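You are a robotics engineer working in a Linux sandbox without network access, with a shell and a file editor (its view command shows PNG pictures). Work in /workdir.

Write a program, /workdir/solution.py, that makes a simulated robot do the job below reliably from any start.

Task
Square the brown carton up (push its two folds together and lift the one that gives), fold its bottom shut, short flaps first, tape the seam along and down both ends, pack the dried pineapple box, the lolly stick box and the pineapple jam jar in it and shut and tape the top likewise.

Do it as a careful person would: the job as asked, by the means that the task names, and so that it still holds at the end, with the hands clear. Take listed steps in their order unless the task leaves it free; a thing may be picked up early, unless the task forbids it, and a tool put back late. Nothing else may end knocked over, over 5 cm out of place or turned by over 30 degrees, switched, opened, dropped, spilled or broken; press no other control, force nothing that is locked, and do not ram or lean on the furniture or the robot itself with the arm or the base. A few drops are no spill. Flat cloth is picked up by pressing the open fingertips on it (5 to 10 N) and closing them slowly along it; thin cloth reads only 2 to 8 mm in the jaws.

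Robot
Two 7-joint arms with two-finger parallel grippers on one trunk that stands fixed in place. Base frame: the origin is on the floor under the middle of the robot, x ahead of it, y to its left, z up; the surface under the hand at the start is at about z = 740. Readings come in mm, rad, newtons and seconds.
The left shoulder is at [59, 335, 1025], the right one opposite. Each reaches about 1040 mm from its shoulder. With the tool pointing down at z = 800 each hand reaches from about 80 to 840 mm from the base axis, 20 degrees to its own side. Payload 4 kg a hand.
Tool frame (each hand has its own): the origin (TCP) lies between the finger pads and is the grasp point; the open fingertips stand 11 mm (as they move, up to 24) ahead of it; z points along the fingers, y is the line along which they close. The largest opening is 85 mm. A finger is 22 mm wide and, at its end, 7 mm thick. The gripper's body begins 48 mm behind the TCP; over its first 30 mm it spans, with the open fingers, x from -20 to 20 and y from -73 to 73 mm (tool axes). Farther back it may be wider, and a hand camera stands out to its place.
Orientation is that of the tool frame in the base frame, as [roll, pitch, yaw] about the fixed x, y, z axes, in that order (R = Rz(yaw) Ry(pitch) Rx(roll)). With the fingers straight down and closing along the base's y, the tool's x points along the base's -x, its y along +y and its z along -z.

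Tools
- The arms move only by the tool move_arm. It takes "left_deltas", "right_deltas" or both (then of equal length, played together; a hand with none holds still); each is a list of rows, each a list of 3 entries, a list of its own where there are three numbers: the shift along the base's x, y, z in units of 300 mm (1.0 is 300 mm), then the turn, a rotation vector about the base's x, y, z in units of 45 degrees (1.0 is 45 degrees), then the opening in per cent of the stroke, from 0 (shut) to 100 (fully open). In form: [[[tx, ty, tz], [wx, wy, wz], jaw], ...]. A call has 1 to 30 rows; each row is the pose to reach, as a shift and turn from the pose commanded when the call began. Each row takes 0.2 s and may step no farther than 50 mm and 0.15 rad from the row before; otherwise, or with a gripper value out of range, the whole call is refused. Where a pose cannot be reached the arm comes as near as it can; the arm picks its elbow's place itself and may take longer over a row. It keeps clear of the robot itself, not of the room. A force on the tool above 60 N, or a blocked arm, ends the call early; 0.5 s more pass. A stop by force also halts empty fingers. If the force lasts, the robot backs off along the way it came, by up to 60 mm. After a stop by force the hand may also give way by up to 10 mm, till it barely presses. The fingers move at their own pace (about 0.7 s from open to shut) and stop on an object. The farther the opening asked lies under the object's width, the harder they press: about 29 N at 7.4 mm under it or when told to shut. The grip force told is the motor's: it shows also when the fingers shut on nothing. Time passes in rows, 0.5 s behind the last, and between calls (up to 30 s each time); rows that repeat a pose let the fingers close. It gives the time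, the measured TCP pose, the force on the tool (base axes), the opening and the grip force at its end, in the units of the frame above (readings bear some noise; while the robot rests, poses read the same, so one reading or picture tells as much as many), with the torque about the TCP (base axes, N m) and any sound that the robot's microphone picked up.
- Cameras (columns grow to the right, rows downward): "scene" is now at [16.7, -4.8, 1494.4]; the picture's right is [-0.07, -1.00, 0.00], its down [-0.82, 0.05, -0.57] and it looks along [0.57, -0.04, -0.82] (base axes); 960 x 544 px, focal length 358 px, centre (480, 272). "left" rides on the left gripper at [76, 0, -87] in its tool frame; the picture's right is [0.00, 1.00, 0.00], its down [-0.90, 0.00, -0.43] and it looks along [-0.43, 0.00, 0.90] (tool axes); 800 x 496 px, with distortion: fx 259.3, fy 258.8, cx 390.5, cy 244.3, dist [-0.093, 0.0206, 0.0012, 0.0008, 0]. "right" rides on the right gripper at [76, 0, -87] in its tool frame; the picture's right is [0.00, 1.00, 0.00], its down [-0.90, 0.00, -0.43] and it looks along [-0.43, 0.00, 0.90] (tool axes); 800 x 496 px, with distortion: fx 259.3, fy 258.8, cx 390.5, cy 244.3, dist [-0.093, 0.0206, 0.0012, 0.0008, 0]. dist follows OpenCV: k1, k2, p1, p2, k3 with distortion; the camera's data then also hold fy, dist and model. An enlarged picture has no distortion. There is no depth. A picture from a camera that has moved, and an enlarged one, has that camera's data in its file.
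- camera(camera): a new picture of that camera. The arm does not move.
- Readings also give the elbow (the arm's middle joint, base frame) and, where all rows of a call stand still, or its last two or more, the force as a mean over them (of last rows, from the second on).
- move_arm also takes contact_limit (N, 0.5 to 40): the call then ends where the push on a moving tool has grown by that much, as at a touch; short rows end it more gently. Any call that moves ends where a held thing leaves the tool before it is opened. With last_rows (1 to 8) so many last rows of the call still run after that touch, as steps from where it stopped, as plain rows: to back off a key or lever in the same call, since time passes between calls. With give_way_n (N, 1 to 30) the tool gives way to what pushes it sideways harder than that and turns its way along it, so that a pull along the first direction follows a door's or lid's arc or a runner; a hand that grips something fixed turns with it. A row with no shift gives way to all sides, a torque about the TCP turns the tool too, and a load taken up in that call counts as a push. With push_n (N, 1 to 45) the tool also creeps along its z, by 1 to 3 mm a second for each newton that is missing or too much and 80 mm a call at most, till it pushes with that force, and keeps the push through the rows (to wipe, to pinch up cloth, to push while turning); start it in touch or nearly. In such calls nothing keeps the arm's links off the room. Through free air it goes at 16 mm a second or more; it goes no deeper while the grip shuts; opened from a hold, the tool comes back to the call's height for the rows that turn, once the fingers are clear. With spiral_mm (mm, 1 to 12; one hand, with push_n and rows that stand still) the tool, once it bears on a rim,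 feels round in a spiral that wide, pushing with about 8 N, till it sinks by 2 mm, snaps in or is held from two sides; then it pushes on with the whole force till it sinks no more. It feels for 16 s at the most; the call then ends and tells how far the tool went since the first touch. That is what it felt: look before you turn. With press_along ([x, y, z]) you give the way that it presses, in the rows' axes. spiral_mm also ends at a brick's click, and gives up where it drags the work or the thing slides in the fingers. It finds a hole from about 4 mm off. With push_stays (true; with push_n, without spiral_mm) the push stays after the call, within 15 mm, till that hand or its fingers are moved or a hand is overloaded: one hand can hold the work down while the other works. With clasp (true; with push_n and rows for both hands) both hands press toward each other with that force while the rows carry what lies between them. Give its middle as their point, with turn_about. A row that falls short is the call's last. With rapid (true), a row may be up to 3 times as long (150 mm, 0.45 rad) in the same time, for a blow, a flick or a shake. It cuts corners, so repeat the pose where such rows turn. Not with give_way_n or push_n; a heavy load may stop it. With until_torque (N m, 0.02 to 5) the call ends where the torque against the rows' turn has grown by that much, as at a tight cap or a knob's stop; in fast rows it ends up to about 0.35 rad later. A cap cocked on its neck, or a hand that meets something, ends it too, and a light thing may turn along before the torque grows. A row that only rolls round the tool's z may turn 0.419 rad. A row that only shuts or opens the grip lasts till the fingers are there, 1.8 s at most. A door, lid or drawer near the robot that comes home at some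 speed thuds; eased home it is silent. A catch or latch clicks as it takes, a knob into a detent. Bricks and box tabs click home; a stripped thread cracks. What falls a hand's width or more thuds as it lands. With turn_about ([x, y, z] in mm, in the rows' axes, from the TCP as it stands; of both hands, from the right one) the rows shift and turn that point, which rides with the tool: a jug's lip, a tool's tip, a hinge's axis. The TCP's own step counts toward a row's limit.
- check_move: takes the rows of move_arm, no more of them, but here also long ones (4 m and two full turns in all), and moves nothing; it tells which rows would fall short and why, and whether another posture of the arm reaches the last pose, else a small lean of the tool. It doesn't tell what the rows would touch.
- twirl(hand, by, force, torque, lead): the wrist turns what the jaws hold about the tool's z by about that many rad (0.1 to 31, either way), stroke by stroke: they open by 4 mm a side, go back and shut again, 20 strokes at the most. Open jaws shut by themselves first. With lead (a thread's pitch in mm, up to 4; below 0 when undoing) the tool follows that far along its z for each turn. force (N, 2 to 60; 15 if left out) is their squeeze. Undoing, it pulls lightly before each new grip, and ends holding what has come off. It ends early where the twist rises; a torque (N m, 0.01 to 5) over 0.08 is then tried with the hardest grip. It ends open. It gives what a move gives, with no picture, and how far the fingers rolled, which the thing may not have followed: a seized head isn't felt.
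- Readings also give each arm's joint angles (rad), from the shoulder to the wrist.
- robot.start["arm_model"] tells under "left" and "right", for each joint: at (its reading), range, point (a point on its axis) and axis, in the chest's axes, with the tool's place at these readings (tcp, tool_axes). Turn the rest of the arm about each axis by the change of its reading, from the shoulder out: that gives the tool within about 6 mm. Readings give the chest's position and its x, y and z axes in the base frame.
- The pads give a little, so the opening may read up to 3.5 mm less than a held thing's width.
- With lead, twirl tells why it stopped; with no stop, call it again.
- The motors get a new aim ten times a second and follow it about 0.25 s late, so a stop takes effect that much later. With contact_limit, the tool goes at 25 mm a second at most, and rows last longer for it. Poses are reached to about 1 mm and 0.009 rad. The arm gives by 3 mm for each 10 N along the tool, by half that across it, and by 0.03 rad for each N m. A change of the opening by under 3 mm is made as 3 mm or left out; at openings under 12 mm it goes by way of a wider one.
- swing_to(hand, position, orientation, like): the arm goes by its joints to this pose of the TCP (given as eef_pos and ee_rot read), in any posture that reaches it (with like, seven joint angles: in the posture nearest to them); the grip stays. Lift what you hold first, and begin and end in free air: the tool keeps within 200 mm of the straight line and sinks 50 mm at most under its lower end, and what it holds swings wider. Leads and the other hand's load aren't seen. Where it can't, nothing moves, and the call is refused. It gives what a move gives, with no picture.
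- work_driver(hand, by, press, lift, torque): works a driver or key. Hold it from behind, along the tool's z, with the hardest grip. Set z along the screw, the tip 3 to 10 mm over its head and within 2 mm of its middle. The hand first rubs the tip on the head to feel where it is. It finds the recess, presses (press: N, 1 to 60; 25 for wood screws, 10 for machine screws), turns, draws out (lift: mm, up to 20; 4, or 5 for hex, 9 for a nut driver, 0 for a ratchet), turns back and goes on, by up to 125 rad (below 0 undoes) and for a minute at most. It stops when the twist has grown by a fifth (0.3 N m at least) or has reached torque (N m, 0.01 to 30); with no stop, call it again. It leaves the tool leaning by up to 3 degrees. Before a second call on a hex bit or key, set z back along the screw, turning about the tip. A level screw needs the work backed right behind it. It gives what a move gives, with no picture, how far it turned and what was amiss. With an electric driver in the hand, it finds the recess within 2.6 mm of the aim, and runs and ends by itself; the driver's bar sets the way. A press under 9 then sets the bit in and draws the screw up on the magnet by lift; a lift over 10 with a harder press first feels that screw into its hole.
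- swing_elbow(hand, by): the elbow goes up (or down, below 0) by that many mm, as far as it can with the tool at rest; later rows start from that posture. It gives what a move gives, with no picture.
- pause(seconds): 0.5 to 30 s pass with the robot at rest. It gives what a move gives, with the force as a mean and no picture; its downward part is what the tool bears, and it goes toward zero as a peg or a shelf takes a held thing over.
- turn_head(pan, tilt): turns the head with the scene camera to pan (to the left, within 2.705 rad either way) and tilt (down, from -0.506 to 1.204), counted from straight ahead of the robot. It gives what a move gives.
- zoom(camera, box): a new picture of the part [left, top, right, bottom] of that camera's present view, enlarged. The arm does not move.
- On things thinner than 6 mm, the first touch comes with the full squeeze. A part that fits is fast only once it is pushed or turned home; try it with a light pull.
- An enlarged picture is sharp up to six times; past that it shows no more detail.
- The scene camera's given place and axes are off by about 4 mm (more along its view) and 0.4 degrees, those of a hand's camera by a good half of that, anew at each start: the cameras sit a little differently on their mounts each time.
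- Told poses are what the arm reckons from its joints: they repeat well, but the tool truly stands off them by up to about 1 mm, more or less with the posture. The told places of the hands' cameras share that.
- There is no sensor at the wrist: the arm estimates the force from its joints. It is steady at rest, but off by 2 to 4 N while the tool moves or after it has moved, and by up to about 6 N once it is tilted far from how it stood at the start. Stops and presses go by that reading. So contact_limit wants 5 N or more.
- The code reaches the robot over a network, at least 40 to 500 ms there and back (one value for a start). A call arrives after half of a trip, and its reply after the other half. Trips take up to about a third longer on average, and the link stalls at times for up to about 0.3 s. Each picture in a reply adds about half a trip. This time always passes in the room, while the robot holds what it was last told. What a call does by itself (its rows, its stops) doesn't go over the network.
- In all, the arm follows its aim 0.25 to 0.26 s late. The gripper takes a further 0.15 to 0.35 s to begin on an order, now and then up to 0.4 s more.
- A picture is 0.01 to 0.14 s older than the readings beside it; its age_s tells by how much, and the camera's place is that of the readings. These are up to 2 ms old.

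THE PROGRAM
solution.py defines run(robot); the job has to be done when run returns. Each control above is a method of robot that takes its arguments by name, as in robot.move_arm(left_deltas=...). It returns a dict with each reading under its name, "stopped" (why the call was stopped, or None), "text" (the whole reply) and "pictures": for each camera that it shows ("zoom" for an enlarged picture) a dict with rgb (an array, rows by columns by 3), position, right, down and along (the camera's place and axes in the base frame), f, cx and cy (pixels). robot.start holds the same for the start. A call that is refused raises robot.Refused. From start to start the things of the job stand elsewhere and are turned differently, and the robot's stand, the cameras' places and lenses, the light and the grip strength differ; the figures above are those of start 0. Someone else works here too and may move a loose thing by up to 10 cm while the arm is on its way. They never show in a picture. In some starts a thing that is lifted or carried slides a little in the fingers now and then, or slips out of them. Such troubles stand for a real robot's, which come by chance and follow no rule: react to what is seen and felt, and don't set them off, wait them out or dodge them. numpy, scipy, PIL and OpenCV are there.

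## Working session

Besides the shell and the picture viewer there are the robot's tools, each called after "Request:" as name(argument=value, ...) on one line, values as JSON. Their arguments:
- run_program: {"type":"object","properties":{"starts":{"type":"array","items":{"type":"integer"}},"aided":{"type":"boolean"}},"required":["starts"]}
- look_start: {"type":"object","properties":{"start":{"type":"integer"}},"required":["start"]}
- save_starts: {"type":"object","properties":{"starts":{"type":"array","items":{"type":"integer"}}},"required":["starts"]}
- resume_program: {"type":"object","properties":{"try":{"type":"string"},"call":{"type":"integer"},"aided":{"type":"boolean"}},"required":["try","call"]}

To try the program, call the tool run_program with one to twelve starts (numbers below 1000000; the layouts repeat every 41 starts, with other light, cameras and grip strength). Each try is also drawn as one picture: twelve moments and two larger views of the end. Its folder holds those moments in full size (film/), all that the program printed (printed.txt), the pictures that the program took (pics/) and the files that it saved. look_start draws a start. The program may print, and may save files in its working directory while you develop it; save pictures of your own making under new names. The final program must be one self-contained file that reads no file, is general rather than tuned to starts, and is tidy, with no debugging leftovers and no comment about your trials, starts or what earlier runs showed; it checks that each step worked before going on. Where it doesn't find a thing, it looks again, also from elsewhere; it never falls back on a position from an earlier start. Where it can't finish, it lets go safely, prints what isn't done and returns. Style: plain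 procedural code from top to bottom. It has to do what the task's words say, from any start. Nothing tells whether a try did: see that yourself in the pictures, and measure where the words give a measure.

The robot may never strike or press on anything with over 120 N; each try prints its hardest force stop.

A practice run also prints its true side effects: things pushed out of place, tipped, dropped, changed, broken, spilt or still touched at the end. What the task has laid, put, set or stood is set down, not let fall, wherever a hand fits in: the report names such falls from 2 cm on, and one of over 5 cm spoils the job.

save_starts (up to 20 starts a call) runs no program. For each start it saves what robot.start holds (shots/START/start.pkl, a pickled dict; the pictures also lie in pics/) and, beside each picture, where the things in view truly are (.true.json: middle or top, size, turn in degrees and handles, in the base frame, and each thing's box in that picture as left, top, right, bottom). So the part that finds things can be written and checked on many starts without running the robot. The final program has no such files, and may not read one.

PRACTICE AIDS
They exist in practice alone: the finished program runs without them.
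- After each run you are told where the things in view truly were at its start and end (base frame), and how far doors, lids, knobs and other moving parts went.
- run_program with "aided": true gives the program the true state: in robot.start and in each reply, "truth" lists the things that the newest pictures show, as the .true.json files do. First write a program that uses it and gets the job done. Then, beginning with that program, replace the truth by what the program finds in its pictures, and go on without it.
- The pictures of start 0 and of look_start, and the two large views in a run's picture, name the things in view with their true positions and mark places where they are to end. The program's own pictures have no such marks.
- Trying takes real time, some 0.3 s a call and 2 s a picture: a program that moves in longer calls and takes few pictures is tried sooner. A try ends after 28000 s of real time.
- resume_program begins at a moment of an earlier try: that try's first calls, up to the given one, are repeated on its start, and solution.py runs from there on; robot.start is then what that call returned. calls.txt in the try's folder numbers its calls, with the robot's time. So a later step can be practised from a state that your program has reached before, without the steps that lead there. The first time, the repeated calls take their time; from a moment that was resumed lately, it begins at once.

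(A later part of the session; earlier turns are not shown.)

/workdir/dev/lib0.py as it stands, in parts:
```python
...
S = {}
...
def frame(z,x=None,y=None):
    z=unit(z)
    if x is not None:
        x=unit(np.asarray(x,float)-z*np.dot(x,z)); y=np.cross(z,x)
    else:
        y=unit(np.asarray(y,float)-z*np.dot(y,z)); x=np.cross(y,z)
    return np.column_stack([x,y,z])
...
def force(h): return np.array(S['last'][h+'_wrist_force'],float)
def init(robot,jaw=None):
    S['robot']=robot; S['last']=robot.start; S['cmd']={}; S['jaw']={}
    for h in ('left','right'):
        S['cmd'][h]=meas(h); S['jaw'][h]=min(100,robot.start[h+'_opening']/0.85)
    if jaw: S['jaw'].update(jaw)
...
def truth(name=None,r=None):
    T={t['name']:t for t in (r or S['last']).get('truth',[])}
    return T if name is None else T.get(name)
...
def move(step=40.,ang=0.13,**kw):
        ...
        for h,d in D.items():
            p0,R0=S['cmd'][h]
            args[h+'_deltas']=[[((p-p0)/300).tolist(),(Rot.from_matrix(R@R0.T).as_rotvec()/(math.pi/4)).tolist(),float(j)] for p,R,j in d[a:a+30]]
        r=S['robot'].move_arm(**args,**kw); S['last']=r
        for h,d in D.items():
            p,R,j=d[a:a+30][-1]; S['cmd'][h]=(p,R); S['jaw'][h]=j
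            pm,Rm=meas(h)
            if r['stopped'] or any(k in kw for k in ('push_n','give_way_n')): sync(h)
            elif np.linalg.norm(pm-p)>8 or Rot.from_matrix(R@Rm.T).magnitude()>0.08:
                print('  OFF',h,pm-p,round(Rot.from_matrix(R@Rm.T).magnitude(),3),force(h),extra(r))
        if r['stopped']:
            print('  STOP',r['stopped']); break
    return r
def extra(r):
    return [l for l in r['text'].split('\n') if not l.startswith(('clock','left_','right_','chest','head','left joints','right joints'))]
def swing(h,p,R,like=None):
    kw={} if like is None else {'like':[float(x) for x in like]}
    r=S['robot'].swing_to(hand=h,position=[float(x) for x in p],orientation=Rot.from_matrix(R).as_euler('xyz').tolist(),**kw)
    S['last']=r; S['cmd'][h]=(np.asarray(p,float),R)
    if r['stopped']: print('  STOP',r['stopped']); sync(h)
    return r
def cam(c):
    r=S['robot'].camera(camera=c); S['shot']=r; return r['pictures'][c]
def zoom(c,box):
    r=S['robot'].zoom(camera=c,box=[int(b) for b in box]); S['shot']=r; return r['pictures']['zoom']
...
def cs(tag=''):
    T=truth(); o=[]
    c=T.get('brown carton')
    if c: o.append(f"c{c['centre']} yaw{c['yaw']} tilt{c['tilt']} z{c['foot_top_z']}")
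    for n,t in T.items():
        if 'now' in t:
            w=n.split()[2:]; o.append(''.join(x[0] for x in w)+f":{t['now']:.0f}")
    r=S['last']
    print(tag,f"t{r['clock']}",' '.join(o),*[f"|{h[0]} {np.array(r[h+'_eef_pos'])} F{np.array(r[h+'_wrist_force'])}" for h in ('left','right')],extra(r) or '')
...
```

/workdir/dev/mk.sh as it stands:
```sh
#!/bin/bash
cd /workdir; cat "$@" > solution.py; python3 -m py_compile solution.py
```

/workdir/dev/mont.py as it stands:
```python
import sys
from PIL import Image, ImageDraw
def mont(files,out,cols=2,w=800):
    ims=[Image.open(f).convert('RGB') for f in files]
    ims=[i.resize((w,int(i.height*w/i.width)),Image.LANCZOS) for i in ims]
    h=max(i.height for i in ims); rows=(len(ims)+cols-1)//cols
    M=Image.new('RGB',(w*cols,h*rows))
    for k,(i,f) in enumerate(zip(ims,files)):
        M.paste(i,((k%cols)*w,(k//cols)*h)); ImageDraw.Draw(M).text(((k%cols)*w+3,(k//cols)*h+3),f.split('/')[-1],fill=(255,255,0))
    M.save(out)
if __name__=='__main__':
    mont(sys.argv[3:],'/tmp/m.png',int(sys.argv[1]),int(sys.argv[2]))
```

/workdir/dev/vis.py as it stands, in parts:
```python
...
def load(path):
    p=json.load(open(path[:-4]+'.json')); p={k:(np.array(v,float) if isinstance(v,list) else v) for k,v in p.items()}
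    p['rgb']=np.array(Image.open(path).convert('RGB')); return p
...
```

Request:
run_program(starts=[38], aided=true)

```text
start 38: the program ran to its end; ended at 47 s after 40 calls; force stops 0; side effects: none; picture: runs/006_start38/film.png
truly, at the start (base frame, mm): brown carton middle [451.0, -170.0, 742.0], turned -90.0 degrees; dried pineapple box middle [455.0, 149.0, 764.0], turned 103.0 degrees; brown carton inside top [408.0, -170.0, 823.0], turned -90.0 degrees; lolly stick box middle [538.0, 168.0, 759.0], turned 103.0 degrees; pineapple jam jar middle [377.0, 132.0, 774.0], turned 103.0 degrees; teal goods tray middle [460.0, 150.0, 745.0], turned 103.0 degrees; brown carton back wall middle [451.0, -330.0, 751.0], turned to 178.0 degrees (shut 90.0, open 0.0); brown carton back top flap middle [539.0, -330.0, 751.0], turned to 0.0 degrees (shut 90.0, open 0.0); brown carton back bottom flap middle [362.0, -330.0, 751.0], turned to 0.0 degrees (shut 90.0, open 0.0); brown carton left wall middle [451.0, -140.0, 748.0], turned to 2.0 degrees (shut 90.0, open 0.0); brown carton front top flap middle [539.0, -170.0, 742.0], turned to 0.0 degrees (shut 90.0, open 0.0); brown carton left top flap middle [535.0, -140.0, 748.0], turned to 0.0 degrees (shut 90.0, open 0.0); brown carton front bottom flap middle [362.0, -170.0, 742.0], turned to 0.0 degrees (shut 90.0, open 0.0); brown carton left bottom flap middle [366.0, -140.0, 748.0], turned to 0.0 degrees (shut 90.0, open 0.0); carton leaflet middle [810.0, -250.0, 873.0], turned -90.0 degrees; red tape gun middle [460.0, -590.0, 769.0], turned 10.0 degrees
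truly, at the end (base frame, mm): brown carton middle [451.0, -154.0, 742.0], turned -90.0 degrees; dried pineapple box middle [455.0, 149.0, 764.0], turned 103.0 degrees; brown carton inside top [409.0, -154.0, 823.0], turned -90.0 degrees; lolly stick box middle [538.0, 168.0, 759.0], turned 103.0 degrees; pineapple jam jar middle [377.0, 132.0, 774.0], turned 103.0 degrees; brown carton left wall middle [451.0, -124.0, 748.0], turned to 2.0 degrees (shut 90.0, open 0.0); brown carton left bottom flap middle [366.0, -123.0, 748.0], turned to 0.0 degrees (shut 90.0, open 0.0); brown carton left top flap middle [536.0, -124.0, 748.0], turned to 0.0 degrees (shut 90.0, open 0.0); brown carton front bottom flap middle [362.0, -153.0, 742.0], turned to 0.0 degrees (shut 90.0, open 0.0); brown carton front top flap middle [540.0, -154.0, 742.0], turned to 0.0 degrees (shut 90.0, open 0.0); brown carton back wall middle [450.0, -314.0, 751.0], turned to 178.0 degrees (shut 90.0, open 0.0); teal goods tray middle [460.0, 150.0, 745.0], turned 103.0 degrees; brown carton back bottom flap middle [362.0, -313.0, 751.0], turned to 0.0 degrees (shut 90.0, open 0.0); brown carton back top flap middle [539.0, -314.0, 751.0], turned to 0.0 degrees (shut 90.0, open 0.0); red tape gun middle [460.0, -590.0, 769.0], turned 10.0 degrees; carton leaflet middle [810.0, -250.0, 873.0], turned -90.0 degrees
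truly, parts that move: brown carton back wall turns from 90 (shut) to 0 (open) degrees: 178 at the start, 178 to 178 on the way, 178 at the end; brown carton back top flap turns from 90 (shut) to 0 (open) degrees: 0 at the start, 0 to 0 on the way, 0 at the end; brown carton back bottom flap turns from 90 (shut) to 0 (open) degrees: 0 at the start, 0 to 0 on the way, 0 at the end; brown carton left wall turns from 90 (shut) to 0 (open) degrees: 2 at the start, 2 to 2 on the way, 2 at the end; brown carton front top flap turns from 90 (shut) to 0 (open) degrees: 0 at the start, 0 to 0 on the way, 0 at the end; brown carton left top flap turns from 90 (shut) to 0 (open) degrees: 0 at the start, 0 to 0 on the way, 0 at the end; brown carton front bottom flap turns from 90 (shut) to 0 (open) degrees: 0 at the start, 0 to 0 on the way, 0 at the end; brown carton left bottom flap turns from 90 (shut) to 0 (open) degrees: 0 at the start, 0 to 0 on the way, 0 at the end
lbf:0 ltf:0 bw:178 fbf:0 ftf:0 btf:0 bbf:0 |l [451.2 -37.7 775.1] F[-0.4  2.7 -2.5] |r [ 450.4 -435.   774.8] F[1.5 0.3 0.2] 
5 t37.6 c[451.0, -154.0, 742.0] yaw-90.0 tilt0 z[740.0, 743.0] lw:2 lbf:0 ltf:0 bw:178 fbf:0 ftf:0 btf:0 bbf:0 |l [451.2 -37.7 775.1] F[-0.3  2.7 -2.5] |r [ 450.2 -434.5  780.4] F[ 0.4 -0.5 -0.3] 
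8 t38.5 c[451.0, -154.0, 742.0] yaw-90.0 tilt0 z[740.0, 743.0] lw:2 lbf:0 ltf:0 bw:178 fbf:0 ftf:0 btf:0 bbf:0 |l [451.1 -37.7 775.1] F[-0.3  2.8 -2.6] |r [ 450.2 -433.   788.3] F[ 1.3  0.5 -0.4] 
12 t39.3 c[451.0, -154.0, 742.0] yaw-90.0 tilt0 z[740.0, 743.0] lw:2 lbf:0 ltf:0 bw:178 fbf:0 ftf:0 btf:0 bbf:0 |l [451.1 -37.7 775.2] F[-0.4  2.7 -2.6] |r [ 450.4 -431.5  799.8] F[ 1.9  0.4 -0.3] 
16 t40.1 c[451.0, -154.0, 742.0] yaw-90.0 tilt0 z[740.0, 743.0] lw:2 lbf:0 ltf:0 bw:178 fbf:0 ftf:0 bbf:0 btf:0 |l [451.2 -37.7 775.1] F[-0.4  2.7 -2.7] |r [ 449.7 -428.8  810.2] F[ 2.6 -0.8 -1. ] 
20 t40.9 c[451.0, -154.0, 742.0] yaw-90.0 tilt0 z[740.0, 743.0] lw:2 lbf:0 ltf:0 bw:178 fbf:0 ftf:0 btf:0 bbf:0 |l [451.2 -37.7 775.1] F[-0.2  2.8 -2.7] |r [ 450.4 -425.5  820.6] F[ 1.3 -0.6 -1.9] 
30 t41.7 c[451.0, -154.0, 742.0] yaw-90.0 tilt0 z[740.0, 743.0] lw:2 lbf:0 ltf:0 bw:178 fbf:0 ftf:0 btf:0 bbf:0 |l [451.2 -37.8 775.1] F[-0.2  2.5 -2.7] |r [ 450.3 -414.   846.6] F[ 0.4 -0.3  0.7] 
40 t42.6 c[451.0, -154.0, 742.0] yaw-90.0 tilt0 z[740.0, 743.0] lw:2 lbf:0 ltf:0 bw:178 fbf:0 ftf:0 btf:0 bbf:0 |l [451.1 -37.8 775.1] F[-0.2  2.2 -2.8] |r [ 450.5 -398.1  869.6] F[ 1.6 -0.3 -0.8] 
50 t43.4 c[451.0, -154.0, 742.0] yaw-90.0 tilt0 z[740.0, 743.0] lw:2 lbf:0 ltf:0 fbf:0 ftf:0 bw:178 btf:0 bbf:0 |l [451.1 -37.8 775.1] F[-0.5  2.3 -2.3] |r [ 450.5 -377.7  888.3] F[ 1.3 -1.4 -1.6] 
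60 t44.2 c[451.0, -154.0, 742.0] yaw-90.0 tilt0 z[740.0, 743.0] lw:2 lbf:0 ltf:0 fbf:0 ftf:0 bw:178 btf:0 bbf:0 |l [451.1 -37.8 775.1] F[-0.7  2.3 -2.1] |r [ 450.5 -355.1  905.1] F[ 0.9 -0.2 -1.9] 
70 t45.0 c[451.0, -154.0, 742.0] yaw-90.0 tilt0 z[740.0, 743.0] lw:2 lbf:0 ltf:0 fbf:0 ftf:0 bw:178 bbf:0 btf:0 |l [451.1 -37.7 775.2] F[-0.7  2.7 -2.2] |r [ 449.9 -329.5  916.9] F[ 0.6 -0.9 -1.3] 
80 t45.9 c[451.0, -154.0, 742.0] yaw-90.0 tilt0 z[740.0, 743.0] lw:2 lbf:0 ltf:0 fbf:0 ftf:0 bw:178 btf:0 bbf:0 |l [451.  -37.8 775.2] F[-0.9  2.4 -2.2] |r [ 450.8 -303.2  924.2] F[ 2.   0.3 -1.1] 
90 t46.7 c[451.0, -154.0, 742.0] yaw-90.0 tilt0 z[740.0, 743.0] lw:2 lbf:0 ltf:0 fbf:0 ftf:0 bw:178 bbf:0 btf:0 |l [451.  -37.8 775.2] F[-0.8  2.4 -2.5] |r [ 450.  -274.9  926.4] F[ 1.5 -0.5  0.4]
```

```bash
cd /workdir; head -14 runs/006_start38/printed.txt | sed 's/lw:.*|l/|l/'; python3 dev/mont.py 1 960 runs/006_start38/pics/0[12]?_scene.png; ls runs/006_start38/pics
```

```text
 t17.7 c[451.0, -170.0, 742.0] yaw-90.0 tilt0 z[740.0, 743.0] |l [450.6 -22.5 778.2] F[-2.2  0.8 -0.8] |r [ 450.5 -463.1  779.9] F[ 0.6 -0.4 -0.5] 
  STOP stopped in row 1 (left hand): the force on the tool changed by as much as was asked; the commanded pose now lies on the row's line, as far along as the tool got
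touch t19.0 c[451.0, -170.0, 742.0] yaw-90.0 tilt0 z[740.0, 743.0] |l [450.9 -22.9 773.1] F[-1.6  1.9 -1.8] |r [ 450.6 -462.9  780.3] F[ 0.5 -0.3 -0.8] ["stopped in row 1 (left hand): the force on the tool changed by as much as was asked; the commanded pose now lies on the row's line, as far along as the tool got"]
up t19.9 c[451.0, -170.0, 742.0] yaw-90.0 tilt0 z[740.0, 743.0] |l [451.  -22.6 775.4] F[-2.   1.2 -2.5] |r [ 450.5 -462.9  780.2] F[ 0.5 -0.3 -0.9] 
  STOP stopped in row 1 (right hand): the force on the tool changed by as much as was asked; the commanded pose now lies on the row's line, as far along as the tool got
touch t21.6 c[451.0, -170.0, 742.0] yaw-90.0 tilt0 z[740.0, 743.0] |l [451.1 -22.7 775.4] F[-1.6  1.3 -1.8] |r [ 449.6 -462.6  763.8] F[0.9 0.2 1.4] ["stopped in row 1 (right hand): the force on the tool changed by as much as was asked; the commanded pose now lies on the row's line, as far along as the tool got"]
up t22.4 c[451.0, -170.0, 742.0] yaw-90.0 tilt0 z[740.0, 743.0] |l [451.1 -22.7 775.4] F[-1.6  1.2 -1.9] |r [ 450.3 -462.8  766. ] F[ 2.1 -1.  -1.5] 
0 t23.4 c[451.0, -170.0, 742.0] yaw-90.0 tilt0 z[740.0, 743.0] |l [451.1 -25.4 775.4] F[-1.2  2.2 -2.3] |r [ 449.7 -460.6  766.3] F[ 2.9 -1.2 -0.7] 
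1 t24.2 c[451.0, -170.0, 742.0] yaw-90.0 tilt0 z[740.0, 743.0] |l [451.3 -28.9 775.4] F[-1.4  1.7 -2.2] |r [ 450.6 -459.1  766.5] F[ 3.1 -1.2 -1.5] 
2 t25.1 c[451.0, -170.0, 742.0] yaw-90.0 tilt0 z[740.0, 743.0] |l [450.2 -31.6 775.3] F[-0.5  1.7 -2.6] |r [ 450.1 -457.   766.5] F[ 3.4 -1.9 -0.9] 
3 t25.9 c[451.0, -170.0, 742.0] yaw-90.0 tilt0 z[740.0, 743.0] |l [451.2 -34.6 775. ] F[-1.5  3.  -3.2] |r [ 450.  -454.5  766.6] F[ 2.4 -1.6 -1.2] 
4 t26.8 c[451.0, -170.0, 742.0] yaw-90.0 tilt0 z[740.0, 743.0] |l [451.1 -37.9 775.1] F[-0.3  2.6 -2.6] |r [ 450.2 -453.3  766.3] F[ 1.2 -1.6 -0.7] 
5 t27.6 c[451.0, -170.0, 742.0] yaw-90.0 tilt0 z[740.0, 743.0] |l [451.1 -37.7 775.1] F[-0.4  2.8 -2.6] |r [ 450.2 -451.1  766.7] F[ 0.1 -1.5 -1. ] 
6 t28.4 c[450.0, -168.0, 742.0] yaw-90.0 tilt0 z[740.0, 743.0] |l [451.1 -37.7 775.1] F[-0.4  2.7 -2.6] |r [ 450.9 -449.4  766.7] F[ 0.6 -2.1 -1.2] 
000_left.json
000_left.png
000_right.json
000_right.png
000_scene.json
000_scene.png
011_scene.json
011_scene.png
028_scene.json
028_scene.png
046_scene.json
046_scene.png
```

View /tmp/m.png

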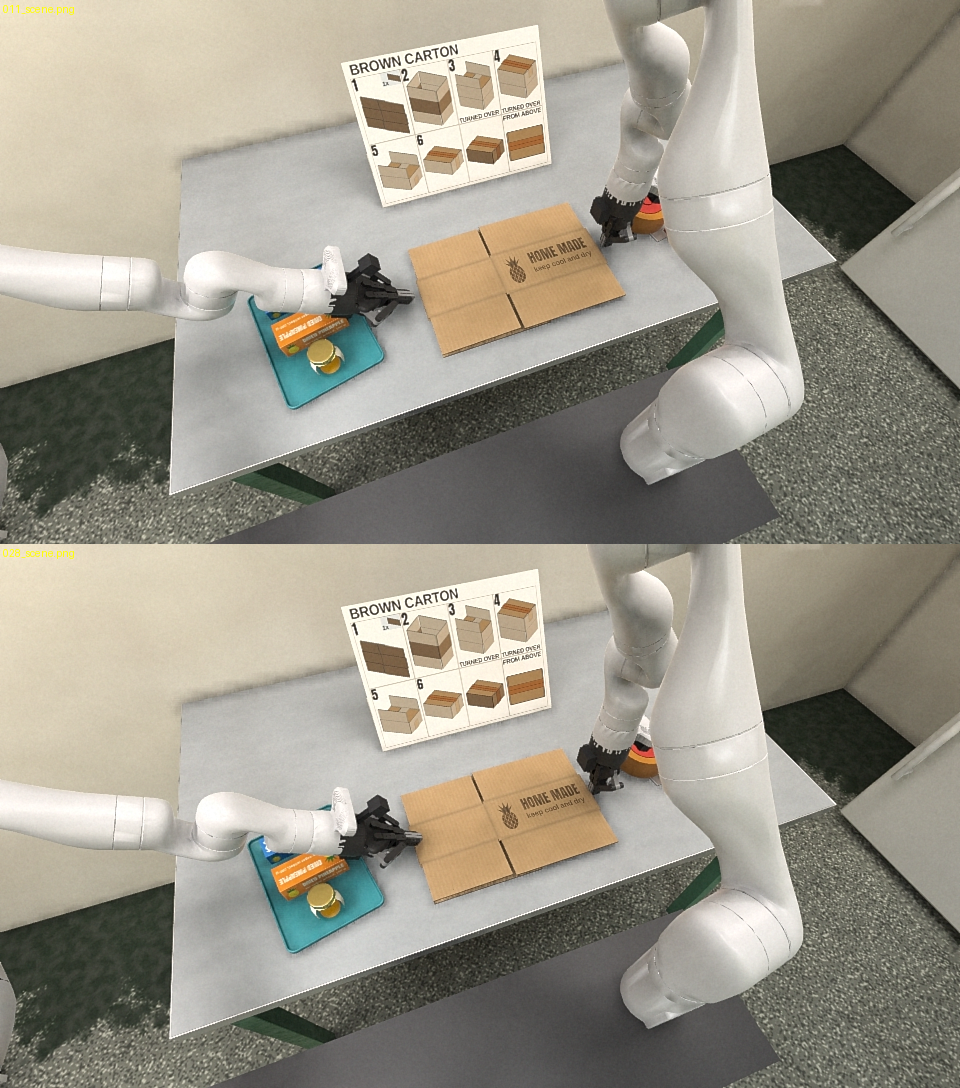

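```bash
cd /workdir; python3 - <<'E'
import re
s=open('dev/lib0.py').read()
s=s.replace("print('  STOP',r['stopped']); break","print('  STOP',r['stopped'][:70]); break").replace("'left joints','right joints'","'left joints','right joints','stopped'")
s=s.replace("""    for n,t in T.items():
        if 'now' in t:""","""    for n,t in sorted(T.items()):
        if 'now' in t and (t['now']!=0):""")
open('dev/lib0.py','w').write(s)
E
cat > dev/e2.py <<'E'
def run(robot):
    init(robot)
    c=truth('brown carton'); a=math.radians(c['yaw']); ex=np.array([math.cos(a),math.sin(a),0]); ey=np.cross(Z,ex)
    o=np.array(c['centre'][:2]+[740.])
    A=o-110*ex; B=o+110*ex; C=o+270*ex
    t=math.radians(55); zl=ex*math.sin(t)-Z*math.cos(t); RL=frame(zl,x=Z)
    RR=frame(-Z,x=ex)
    tipL=A-ex*18+Z*(11*math.sin(t)+1.5)
    pL=tipL-zl*24
    pR=C+ex*(11+12)+Z*(24+1.5)
    swing('left',pL+Z*150,RL); swing('right',pR+Z*150,RR)
    move(left=(None,None,0),right=(None,None,0))
    move(left=(pL+Z*15,RL),right=(pR+Z*15,RR)); cs()
    move(left=(pL,RL),right=(pR,RR),step=5); cs()
    move(left=(pL+ex*18,RL),right=(pR-ex*10,RR),step=5); cs()
    cam('scene')
    for i in range(14):
        move(right=(S['cmd']['right'][0]-ex*2,None)); cs(i)
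        if np.linalg.norm(force('right'))>15: break
    cam('scene')
    p0=S['cmd']['right'][0]
    for d in [1,2,3,5,8,12,16,20,30,40,50,60,70,80,90]:
        r=math.radians(d)
        move(right=(p0+160*((math.cos(r)-1)*ex+math.sin(r)*Z),None),step=10); cs(d)
        if np.linalg.norm(force('right'))>40: break
    cam('scene')
E
dev/mk.sh dev/lib0.py dev/e2.py
```

```text
(no output)
```

Request:
run_program(starts=[38], aided=true)

```text
start 38: the program ran to its end; ended at 42 s after 32 calls; force stops 0; side effects: order carton right is still touched; order carton left is still touched; order dried is still touched; picture: runs/007_start38/film.png
truly, at the start (base frame, mm): brown carton middle [451.0, -170.0, 742.0], turned -90.0 degrees; dried pineapple box middle [455.0, 149.0, 764.0], turned 103.0 degrees; brown carton inside top [408.0, -170.0, 823.0], turned -90.0 degrees; lolly stick box middle [538.0, 168.0, 759.0], turned 103.0 degrees; pineapple jam jar middle [377.0, 132.0, 774.0], turned 103.0 degrees; teal goods tray middle [460.0, 150.0, 745.0], turned 103.0 degrees; brown carton back wall middle [451.0, -330.0, 751.0], turned to 178.0 degrees (shut 90.0, open 0.0); brown carton back top flap middle [539.0, -330.0, 751.0], turned to 0.0 degrees (shut 90.0, open 0.0); brown carton back bottom flap middle [362.0, -330.0, 751.0], turned to 0.0 degrees (shut 90.0, open 0.0); brown carton left wall middle [451.0, -140.0, 748.0], turned to 2.0 degrees (shut 90.0, open 0.0); brown carton front top flap middle [539.0, -170.0, 742.0], turned to 0.0 degrees (shut 90.0, open 0.0); brown carton left top flap middle [535.0, -140.0, 748.0], turned to 0.0 degrees (shut 90.0, open 0.0); brown carton front bottom flap middle [362.0, -170.0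, 742.0], turned to 0.0 degrees (shut 90.0, open 0.0); brown carton left bottom flap middle [366.0, -140.0, 748.0], turned to 0.0 degrees (shut 90.0, open 0.0); carton leaflet middle [810.0, -250.0, 873.0], turned -90.0 degrees; red tape gun middle [460.0, -590.0, 769.0], turned 10.0 degrees
truly, at the end (base frame, mm): brown carton middle [455.0, -141.0, 780.0], turned -91.0 degrees; dried pineapple box middle [456.0, 156.0, 764.0], turned 103.0 degrees; brown carton inside top [413.0, -112.0, 856.0], turned -91.0 degrees; lolly stick box middle [538.0, 168.0, 759.0], turned 103.0 degrees; pineapple jam jar middle [377.0, 132.0, 774.0], turned 103.0 degrees; brown carton left wall middle [455.0, -110.0, 775.0], turned to 2.1 degrees (shut 90.0, open 0.0); brown carton right wall middle [453.0, -318.0, 848.0], turned to 2.0 degrees (shut 90.0, open 0.0); brown carton left top flap middle [540.0, -111.0, 775.0], turned to 0.0 degrees (shut 90.0, open 0.0); brown carton left bottom flap middle [370.0, -109.0, 775.0], turned to 0.0 degrees (shut 90.0, open 0.0); brown carton back wall middle [453.0, -287.0, 844.0], turned to 178.0 degrees (shut 90.0, open 0.0); brown carton right top flap middle [537.0, -319.0, 848.0], turned to -0.0 degrees (shut 90.0, open 0.0); brown carton right bottom flap middle [368.0, -317.0, 848.0], turned to -0.0 degrees (shut 90.0, open 0.0); brown carton front top flap middle [544.0, -142.0, 780.0], turned to 0.0 degrees (shut 90.0, open 0.0); brown carton front bottom flap middle [366.0, -140.0, 780.0], turned to 0.0 degrees (shut 90.0, open 0.0); brown carton back top flap middle [542.0, -289.0, 844.0], turned to 0.0 degrees (shut 90.0, open 0.0); brown carton back bottom flap middle [364.0, -286.0, 844.0], turned to 0.0 degrees (shut 90.0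, open 0.0)
truly, parts that move: brown carton back wall turns from 90 (shut) to 0 (open) degrees: 178 at the start, 178 to 178 on the way, 178 at the end; brown carton back top flap turns from 90 (shut) to 0 (open) degrees: 0 at the start, 0 to 0 on the way, 0 at the end; brown carton back bottom flap turns from 90 (shut) to 0 (open) degrees: 0 at the start, 0 to 0 on the way, 0 at the end; brown carton left wall turns from 90 (shut) to 0 (open) degrees: 2 at the start, 2 to 2.1 on the way, 2.1 at the end; brown carton front top flap turns from 90 (shut) to 0 (open) degrees: 0 at the start, 0 to 0 on the way, 0 at the end; brown carton left top flap turns from 90 (shut) to 0 (open) degrees: 0 at the start, 0 to 0 on the way, 0 at the end; brown carton front bottom flap turns from 90 (shut) to 0 (open) degrees: 0 at the start, 0 to 0 on the way, 0 at the end; brown carton left bottom flap turns from 90 (shut) to 0 (open) degrees: 0 at the start, 0 to 0 on the way, 0 at the end
7  766.5] F[  0.3 -15.9  -0.8] 
  OFF right [ 0.9 -9.8  0.4] 0.02 [  0.  -15.9  -1.7] []
1 t31.6 c[452.0, -158.0, 743.0] yaw-90.0 tilt0 z[740.0, 745.0] bw:178 lw:2 |l [452.8 -33.1 765.1] F[-2.1 13.9  3.1] |r [ 451.9 -438.8  768.7] F[  0.  -15.9  -1.7] 
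  OFF right [ 0.9 -9.6  0.5] 0.02 [  0.2 -15.   -2.1] []
2 t32.5 c[452.0, -158.0, 743.0] yaw-90.0 tilt1 z[740.0, 747.0] bw:178 lw:2 |l [452.8 -33.  765.1] F[-2.1 14.   3. ] |r [ 451.9 -438.5  771.6] F[  0.2 -15.   -2.1] 
  OFF right [ 0.8 -9.5  0.4] 0.02 [  1.3 -15.5  -1.5] []
3 t33.3 c[452.0, -158.0, 744.0] yaw-90.0 tilt1 z[740.0, 748.0] bw:178 lw:2 |l [452.8 -33.  765.1] F[-2.2 14.1  3. ] |r [ 451.8 -438.3  774.3] F[  1.3 -15.5  -1.5] 
  OFF right [ 0.5 -9.4  0.7] 0.02 [  1.3 -15.2  -1.6] []
5 t34.1 c[452.0, -158.0, 746.0] yaw-90.0 tilt2 z[740.0, 752.0] bw:178 lw:2 |l [452.8 -32.8 765.1] F[-2.2 14.4  3.1] |r [ 451.5 -437.8  780.1] F[  1.3 -15.2  -1.6] 
  OFF right [  0.6 -10.    0.9] 0.022 [  1.1 -16.2  -1.1] []
8 t34.9 c[452.0, -158.0, 748.0] yaw-90.0 tilt3 z[740.0, 757.0] bw:178 lw:2 |l [453.2 -32.6 765.2] F[-2.2 14.7  3. ] |r [ 451.6 -437.4  788.7] F[  1.1 -16.2  -1.1] 
  OFF right [  0.7 -10.4   1.1] 0.021 [  1.  -17.2   0.1] []
12 t35.9 c[453.0, -157.0, 752.0] yaw-90.0 tilt5 z[740.0, 763.0] bw:178 lw:2 |l [453.2 -32.3 765.2] F[-2.3 15.5  3.2] |r [ 451.7 -435.9  799.9] F[  1.  -17.2   0.1] 
  OFF right [  0.9 -11.5   1.2] 0.023 [ -0.2 -18.7   1.2] []
16 t36.9 c[453.0, -157.0, 755.0] yaw-90.0 tilt7 z[740.0, 769.0] bw:178 lw:2 |l [453.1 -31.9 765.3] F[-2.5 16.3  3.3] |r [ 451.9 -434.3  810.8] F[ -0.2 -18.7   1.2] 
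  OFF right [  0.5 -12.9   1.8] 0.027 [  1.7 -20.3   1. ] []
20 t38.0 c[453.0, -156.0, 758.0] yaw-90.0 tilt8 z[740.0, 776.0] bw:178 lw:2 |l [453.2 -31.4 765.3] F[-2.5 17.4  3.6] |r [ 451.5 -432.3  822. ] F[  1.7 -20.3   1. ] 
  OFF right [  1.5 -16.8   3.3] 0.034 [  1.5 -25.9   5.9] []
30 t39.2 c[454.0, -152.0, 766.0] yaw-90.0 tilt13 z[740.0, 791.0] bw:178 lw:2 |l [454.  -28.8 765.3] F[-3.1 22.3  4.6] |r [ 452.5 -424.4  848.8] F[  1.5 -25.9   5.9] 
  OFF right [  1.9 -22.4   6.4] 0.044 [  0.2 -36.    8.2] []
40 t40.4 c[454.0, -147.0, 773.0] yaw-90.0 tilt17 z[740.0, 806.0] bw:178 lw:2 |l [455.  -25.4 765.2] F[-2.6 29.1  5.5] |r [ 452.9 -414.   874.7] F[  0.2 -36.    8.2] 
  OFF right [  0.7 -30.1   9.5] 0.061 [  0.2 -43.7  14.9] []
50 t41.6 c[455.0, -141.0, 780.0] yaw-91.0 tilt20 z[740.0, 819.0] bw:178 lw:2 |l [455.9 -21.7 765.2] F[-3.6 35.6  5.5] |r [ 451.7 -401.9  897.6] F[  0.2 -43.7  14.9]
```

```bash
cd /workdir; head -20 runs/007_start38/printed.txt | grep -v OFF | cut -c1-170; cat > dev/e2.py <<'E'
def run(robot):
    init(robot)
    c=truth('brown carton'); a=math.radians(c['yaw']); ex=np.array([math.cos(a),math.sin(a),0]); ey=np.cross(Z,ex)
    o=np.array(c['centre'][:2]+[740.])
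    A=o-110*ex; B=o+110*ex; C=o+270*ex
    RL=frame(-Z,x=-ex)
    RR=frame(-Z,x=ex)
    pL=A-ex*(11+10)+Z*25.2
    pR=C+ex*(11+10)+Z*25.2
    swing('left',pL+Z*150,RL); swing('right',pR+Z*150,RR)
    move(left=(None,None,0),right=(None,None,0))
    move(left=(pL+Z*15,RL),right=(pR+Z*15,RR))
    move(left=(pL,RL),right=(pR,RR),step=5)
    move(left=(pL+ex*8,RL),right=(pR-ex*8,RR),step=5); cs()
    zoom('left',[290,200,490,324]); zoom('right',[290,200,490,324]); cam('scene')
    for i in range(16):
        move(left=(S['cmd']['left'][0]+ex*2,None),right=(S['cmd']['right'][0]-ex*2,None)); cs(i)
        if np.linalg.norm(force('right'))>48 or truth('brown carton left wall')['now']>10: break
    cam('scene')
E
sed -i 's/elif np.linalg.norm(pm-p)>8 or/elif np.linalg.norm(pm-p)>8+0.7*np.linalg.norm(force(h)) or/' dev/lib0.py
dev/mk.sh dev/lib0.py dev/e2.py
```

```text
 t17.7 c[451.0, -170.0, 742.0] yaw-90.0 tilt0 z[740.0, 743.0] bw:178 lw:2 |l [450.4 -22.3 778.8] F[-2.1  0.6 -0.5] |r [ 451.  -463.5  780.5] F[ 0.5 -0.6  0. ] 
 t18.9 c[451.0, -170.0, 742.0] yaw-90.0 tilt0 z[740.0, 743.0] bw:178 lw:2 |l [451.  -23.8 768.6] F[-1.3  0.3  8.7] |r [ 451.1 -462.7  765.1] F[ 1.6 -1.3  1.2] 
 t20.4 c[451.0, -170.0, 742.0] yaw-90.0 tilt0 z[740.0, 743.0] bw:178 lw:2 |l [450.7 -40.5 764.3] F[-1.5  2.7 -2.5] |r [ 451.4 -453.1  765. ] F[-0.2 -1.8 -0.6] 
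0 t21.5 c[451.0, -170.0, 742.0] yaw-90.0 tilt0 z[740.0, 743.0] bw:178 lw:2 |l [450.8 -40.3 764.4] F[-1.5  2.7 -2.4] |r [ 451.  -450.8  766. ] F[ 0.5 -1.5 -0.4] 
1 t22.4 c[450.0, -169.0, 742.0] yaw-90.0 tilt0 z[740.0, 743.0] bw:178 lw:2 |l [450.8 -40.3 764.4] F[-1.4  2.6 -2.4] |r [ 451.5 -449.4  765.8] F[ 0.9 -1.7 -1. ] 
2 t23.2 c[451.0, -166.0, 742.0] yaw-90.0 tilt0 z[740.0, 743.0] bw:178 lw:2 |l [450.8 -40.2 764.5] F[-1.4  2.9 -2.2] |r [ 451.  -447.2  765.7] F[ 0.3 -2.3 -1. ] 
3 t24.0 c[451.0, -165.0, 742.0] yaw-90.0 tilt0 z[740.0, 743.0] bw:178 lw:2 |l [450.9 -39.5 764.7] F[-0.9  3.6 -1.2] |r [ 450.9 -446.4  765.7] F[-0.6 -3.8 -0.3] 
4 t24.8 c[451.0, -165.0, 742.0] yaw-90.0 tilt0 z[740.0, 744.0] bw:178 lw:2 |l [451.  -39.  764.8] F[-1.2  5.2 -0.7] |r [ 451.3 -445.4  765.5] F[ 0.  -5.3 -0.1] 
5 t25.6 c[451.0, -164.0, 742.0] yaw-90.0 tilt0 z[740.0, 744.0] bw:178 lw:2 |l [451.  -38.2 764.9] F[-1.3  6.5  0.1] |r [ 450.7 -444.5  765.9] F[ 0.1 -6.5 -0.2] 
6 t26.5 c[451.0, -163.0, 742.0] yaw-90.0 tilt0 z[740.0, 744.0] bw:178 lw:2 |l [451.1 -37.4 764.9] F[-1.1  7.5  0.9] |r [ 450.8 -443.4  766. ] F[-0.5 -8.6  1.3] 
7 t27.3 c[451.0, -162.0, 742.0] yaw-90.0 tilt0 z[740.0, 743.0] bw:178 lw:2 |l [451.5 -36.7 765.1] F[-1.1  8.7  1.4] |r [ 451.7 -442.8  765.6] F[ -0.7 -10.    1.6] 
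8 t28.1 c[452.0, -161.0, 742.0] yaw-90.0 tilt0 z[740.0, 744.0] bw:178 lw:2 |l [451.8 -36.  765.1] F[-1.3  9.7  1.9] |r [ 451.5 -441.5  766.2] F[  0.  -10.9   0.1] 
9 t28.9 c[452.0, -160.0, 742.0] yaw-90.0 tilt0 z[740.0, 744.0] bw:178 lw:2 |l [452.2 -35.  765.1] F[-1.8 11.   2.6] |r [ 452.  -440.6  765.8] F[  0.  -12.4  -0.5] 
10 t29.8 c[452.0, -159.0, 742.0] yaw-90.0 tilt0 z[740.0, 744.0] bw:178 lw:2 |l [452.8 -34.2 765.3] F[-1.8 12.5  2.7] |r [ 451.7 -439.4  766.4] F[  0.3 -14.1  -0.8] 
11 t30.6 c[452.0, -158.0, 742.0] yaw-90.0 tilt0 z[740.0, 744.0] bw:178 lw:2 |l [452.8 -33.3 765.1] F[-2.1 13.5  2.9] |r [ 452.1 -438.7  766.5] F[  0.3 -15.9  -0.8] 
1 t31.6 c[452.0, -158.0, 743.0] yaw-90.0 tilt0 z[740.0, 745.0] bw:178 lw:2 |l [452.8 -33.1 765.1] F[-2.1 13.9  3.1] |r [ 451.9 -438.8  768.7] F[  0.  -15.9  -1.7] 
```

Request:
run_program(starts=[38], aided=true)

```text
start 38: the program ran to its end; ended at 43 s after 26 calls; force stops 0; side effects: order carton is still touched; order carton right is still touched; order carton back is still touched; order carton left is still touched; picture: runs/008_start38/film.png
truly, at the start (base frame, mm): brown carton middle [451.0, -170.0, 742.0], turned -90.0 degrees; dried pineapple box middle [455.0, 149.0, 764.0], turned 103.0 degrees; brown carton inside top [408.0, -170.0, 823.0], turned -90.0 degrees; lolly stick box middle [538.0, 168.0, 759.0], turned 103.0 degrees; pineapple jam jar middle [377.0, 132.0, 774.0], turned 103.0 degrees; teal goods tray middle [460.0, 150.0, 745.0], turned 103.0 degrees; brown carton back wall middle [451.0, -330.0, 751.0], turned to 178.0 degrees (shut 90.0, open 0.0); brown carton back top flap middle [539.0, -330.0, 751.0], turned to 0.0 degrees (shut 90.0, open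 0.0); brown carton back bottom flap middle [362.0, -330.0, 751.0], turned to 0.0 degrees (shut 90.0, open 0.0); brown carton left wall middle [451.0, -140.0, 748.0], turned to 2.0 degrees (shut 90.0, open 0.0); brown carton front top flap middle [539.0, -170.0, 742.0], turned to 0.0 degrees (shut 90.0, open 0.0); brown carton left top flap middle [535.0, -140.0, 748.0], turned to 0.0 degrees (shut 90.0, open 0.0); brown carton front bottom flap middle [362.0, -170.0, 742.0], turned to 0.0 degrees (shut 90.0, open 0.0); brown carton left bottom flap middle [366.0, -140.0, 748.0], turned to 0.0 degrees (shut 90.0, open 0.0); carton leaflet middle [810.0, -250.0, 873.0], turned -90.0 degrees; red tape gun middle [460.0, -590.0, 769.0], turned 10.0 degrees
truly, at the end (base frame, mm): brown carton middle [455.0, -170.0, 742.0], turned -90.0 degrees; dried pineapple box middle [455.0, 149.0, 764.0], turned 103.0 degrees; brown carton inside top [413.0, -170.0, 823.0], turned -90.0 degrees; lolly stick box middle [538.0, 168.0, 759.0], turned 103.0 degrees; pineapple jam jar middle [377.0, 132.0, 774.0], turned 103.0 degrees; brown carton left wall middle [455.0, -140.0, 750.0], turned to 3.1 degrees (shut 90.0, open 0.0); brown carton right wall middle [456.0, -360.0, 746.0], turned to 3.1 degrees (shut 90.0, open 0.0); brown carton back wall middle [456.0, -330.0, 754.0], turned to 176.9 degrees (shut 90.0, open 0.0); brown carton left top flap middle [540.0, -140.0, 750.0], turned to 0.0 degrees (shut 90.0, open 0.0); brown carton left bottom flap middle [370.0, -140.0, 750.0], turned to 0.0 degrees (shut 90.0, open 0.0); brown carton right top flap middle [541.0, -360.0, 746.0], turned to -0.0 degrees (shut 90.0, open 0.0); brown carton right bottom flap middle [371.0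, -360.0, 746.0], turned to -0.0 degrees (shut 90.0, open 0.0); red tape gun middle [460.0, -590.0, 769.0], turned 10.0 degrees; brown carton back top flap middle [544.0, -330.0, 754.0], turned to 0.0 degrees (shut 90.0, open 0.0); brown carton back bottom flap middle [367.0, -330.0, 754.0], turned to 0.0 degrees (shut 90.0, open 0.0); brown carton front top flap middle [544.0, -170.0, 742.0], turned to 0.0 degrees (shut 90.0, open 0.0)
truly, parts that move: brown carton back wall turns from 90 (shut) to 0 (open) degrees: 178 at the start, 176.9 to 178 on the way, 176.9 at the end; brown carton back top flap turns from 90 (shut) to 0 (open) degrees: 0 at the start, 0 to 0 on the way, 0 at the end; brown carton back bottom flap turns from 90 (shut) to 0 (open) degrees: 0 at the start, 0 to 0 on the way, 0 at the end; brown carton left wall turns from 90 (shut) to 0 (open) degrees: 2 at the start, 2 to 3.1 on the way, 3.1 at the end; brown carton front top flap turns from 90 (shut) to 0 (open) degrees: 0 at the start, 0 to 0 on the way, 0 at the end; brown carton left top flap turns from 90 (shut) to 0 (open) degrees: 0 at the start, 0 to 0 on the way, 0 at the end; brown carton front bottom flap turns from 90 (shut) to 0 (open) degrees: 0 at the start, 0 to 0 on the way, 0 at the end; brown carton left bottom flap turns from 90 (shut) to 0 (open) degrees: 0 at the start, 0 to 0 on the way, 0 at the end
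42.0] yaw-90.0 tilt0 z[740.0, 744.0] bw:178 lw:2 rw:2 |l [450.9 -48.9 764.8] F[0.8 5.9 0.1] |r [ 451.  -450.7  764.8] F[ 0.2 -4.6 -0.4] 
2 t32.5 c[451.0, -170.0, 742.0] yaw-90.0 tilt0 z[740.0, 744.0] bw:178 lw:2 rw:2 |l [451.2 -49.3 764.6] F[1.1 8.7 0.2] |r [ 451.4 -450.9  765.1] F[ 0.8 -6.6 -0.8] 
3 t33.3 c[451.0, -170.0, 742.0] yaw-90.0 tilt0 z[740.0, 744.0] bw:178 lw:2 rw:2 |l [451.7 -49.2 764.6] F[ 0.2 10.9  2.6] |r [ 451.  -450.7  765.2] F[ 0.7 -9.4  0.3] 
4 t34.1 c[451.0, -170.0, 742.0] yaw-90.0 tilt0 z[740.0, 744.0] bw:178 lw:2 rw:2 |l [451.8 -49.7 765. ] F[ 0.  13.9  3.3] |r [ 451.1 -450.4  766. ] F[  0.7 -12.4   0.6] 
5 t34.9 c[451.0, -170.0, 742.0] yaw-90.0 tilt0 z[740.0, 744.0] bw:178 lw:2 rw:2 |l [451.8 -49.7 765.1] F[-0.1 15.3  3.9] |r [ 451.1 -450.3  765.6] F[  1.1 -15.2   0.1] 
6 t35.7 c[452.0, -170.0, 742.0] yaw-90.0 tilt0 z[740.0, 744.0] bw:178 lw:2 rw:2 |l [452.3 -49.7 765.1] F[-0.5 18.4  4.7] |r [ 451.8 -450.2  766.5] F[  1.8 -17.7  -0.7] 
7 t36.6 c[452.0, -170.0, 742.0] yaw-90.0 tilt0 z[740.0, 743.0] bw:177 lw:3 rw:3 |l [452.7 -49.4 764.9] F[-1.2 20.9  5.6] |r [ 451.9 -450.2  766.6] F[  1.6 -19.6  -0.6] 
8 t37.4 c[452.0, -170.0, 742.0] yaw-90.0 tilt0 z[740.0, 743.0] bw:178 lw:2 rw:2 |l [453.4 -49.5 764.7] F[-1.4 24.3  6. ] |r [ 452.1 -450.   766.3] F[  2.1 -23.   -0.4] 
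9 t38.2 c[453.0, -170.0, 742.0] yaw-90.0 tilt0 z[740.0, 743.0] bw:178 lw:3 rw:2 |l [453.7 -49.6 764.7] F[-1.9 27.   6.7] |r [ 452.1 -449.9  766.6] F[  2.6 -26.   -0.6] 
10 t39.0 c[453.0, -170.0, 742.0] yaw-90.0 tilt0 z[740.0, 743.0] bw:177 lw:3 rw:3 |l [453.7 -49.7 764.7] F[-1.8 29.5  7.1] |r [ 452.  -449.8  767.5] F[  2.3 -29.5  -0.8] 
11 t39.9 c[453.0, -170.0, 742.0] yaw-90.0 tilt0 z[740.0, 743.0] bw:177 lw:3 rw:3 |l [453.9 -49.9 764.9] F[-2.9 32.5  8.6] |r [ 452.1 -449.8  767.7] F[  2.  -31.   -0.8] 
12 t40.7 c[453.0, -170.0, 742.0] yaw-90.0 tilt0 z[740.0, 744.0] bw:177 lw:3 rw:3 |l [454.2 -50.  764.9] F[-2.8 35.2  9.2] |r [ 452.1 -449.7  767.9] F[  1.4 -34.   -1.2] 
13 t41.5 c[454.0, -170.0, 742.0] yaw-90.0 tilt0 z[740.0, 744.0] bw:177 lw:3 rw:3 |l [454.4 -50.  764.9] F[-2.7 37.7 10. ] |r [ 452.9 -449.6  767.7] F[  1.4 -35.9  -0.2] 
14 t42.3 c[454.0, -170.0, 742.0] yaw-90.0 tilt0 z[740.0, 744.0] bw:177 lw:3 rw:3 |l [455.  -50.2 765.1] F[-3.8 39.1 10. ] |r [ 454.5 -449.6  768.4] F[  0.2 -37.   -0.2] 
15 t43.1 c[455.0, -170.0, 742.0] yaw-90.0 tilt0 z[740.0, 743.0] bw:177 lw:3 rw:3 |l [455.4 -50.4 765.1] F[-4.2 38.5 10. ] |r [ 455.7 -449.7  768.7] F[  0.  -36.6   0.4]
```

```bash
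cd /workdir; cat > dev/e2.py <<'E'
def phi(): return truth('brown carton left wall')['now']
def run(robot):
    init(robot)
    c=truth('brown carton'); a=math.radians(c['yaw']); ex=np.array([math.cos(a),math.sin(a),0]); ey=np.cross(Z,ex)
    o=np.array(c['centre'][:2]+[740.])
    A=o-110*ex; B=o+110*ex; C=o+270*ex
    swing('left',A+Z*150,frame(-Z,x=-ex)); swing('right',C+Z*150,frame(-Z,x=ex))
    move(left=(None,None,0),right=(None,None,0))
    for tl,tr,hr in [(0,0,1.2),(4,4,1.2),(5,20,9),(5,10,6)]:
        c=truth('brown carton'); o=np.array(c['centre'][:2]+[740.]); A=o-110*ex; C=o+270*ex
        def pose(edge,out,t):
            t=math.radians(t); z=-Z*math.cos(t)-out*math.sin(t); R=frame(z,x=out)
            return edge+R[:,0]*11-z*24,R
        pL,RL=pose(A+Z*(1.0+22*math.sin(math.radians(tl))),-ex,tl); pR,RR=pose(C+Z*hr,ex,tr)
        move(left=(pL-ex*8+Z*20,RL),right=(pR+ex*8+Z*20,RR))
        move(left=(pL-ex*8,RL),right=(pR+ex*8,RR),step=8)
        log=[]
        for d in (4,8,12,16):
            move(left=(pL+ex*d,RL),right=(pR-ex*d,RR),step=4); log.append((round(-force('right')[1]),phi()))
        print(tl,tr,hr,'push',log); log=[]
        for up in (2,5,8,12,16,22,30):
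            move(right=(pR-ex*(16+up*up/320+up*0.035)+Z*up,RR),step=3); log.append((up,round(-force('right')[1]),phi(),truth('brown carton')['tilt']))
        print('   lift',log); cs()
        if phi()>8: break
        move(right=(pR-ex*10,RR),step=5)
        move(left=(pL-ex*8,RL),right=(pR+ex*8,RR),step=8); print('released',phi())
    cam('scene')
E
dev/mk.sh dev/lib0.py dev/e2.py; python3 - <<'E'
import json
for i in range(41):
    T={}
    for c in ['scene','left','right']:
        for t in json.load(open(f'/workdir/shots/{i}/pics/000_{c}.true.json'))['things']: T[t['name']]=t
    print(T.get('brown carton left wall',{}).get('now'),end=' ')
E
```

```text
2.0 2.0 2.0 2.0 2.0 2.0 2.0 2.0 2.0 2.0 2.0 2.0 2.0 2.0 2.0 2.0 2.0 2.0 2.0 2.0 2.0 2.0 2.0 2.0 2.0 2.0 2.0 2.0 2.0 2.0 2.0 2.0 2.0 2.0 2.0 2.0 2.0 2.0 2.0 2.0 2.0 
```

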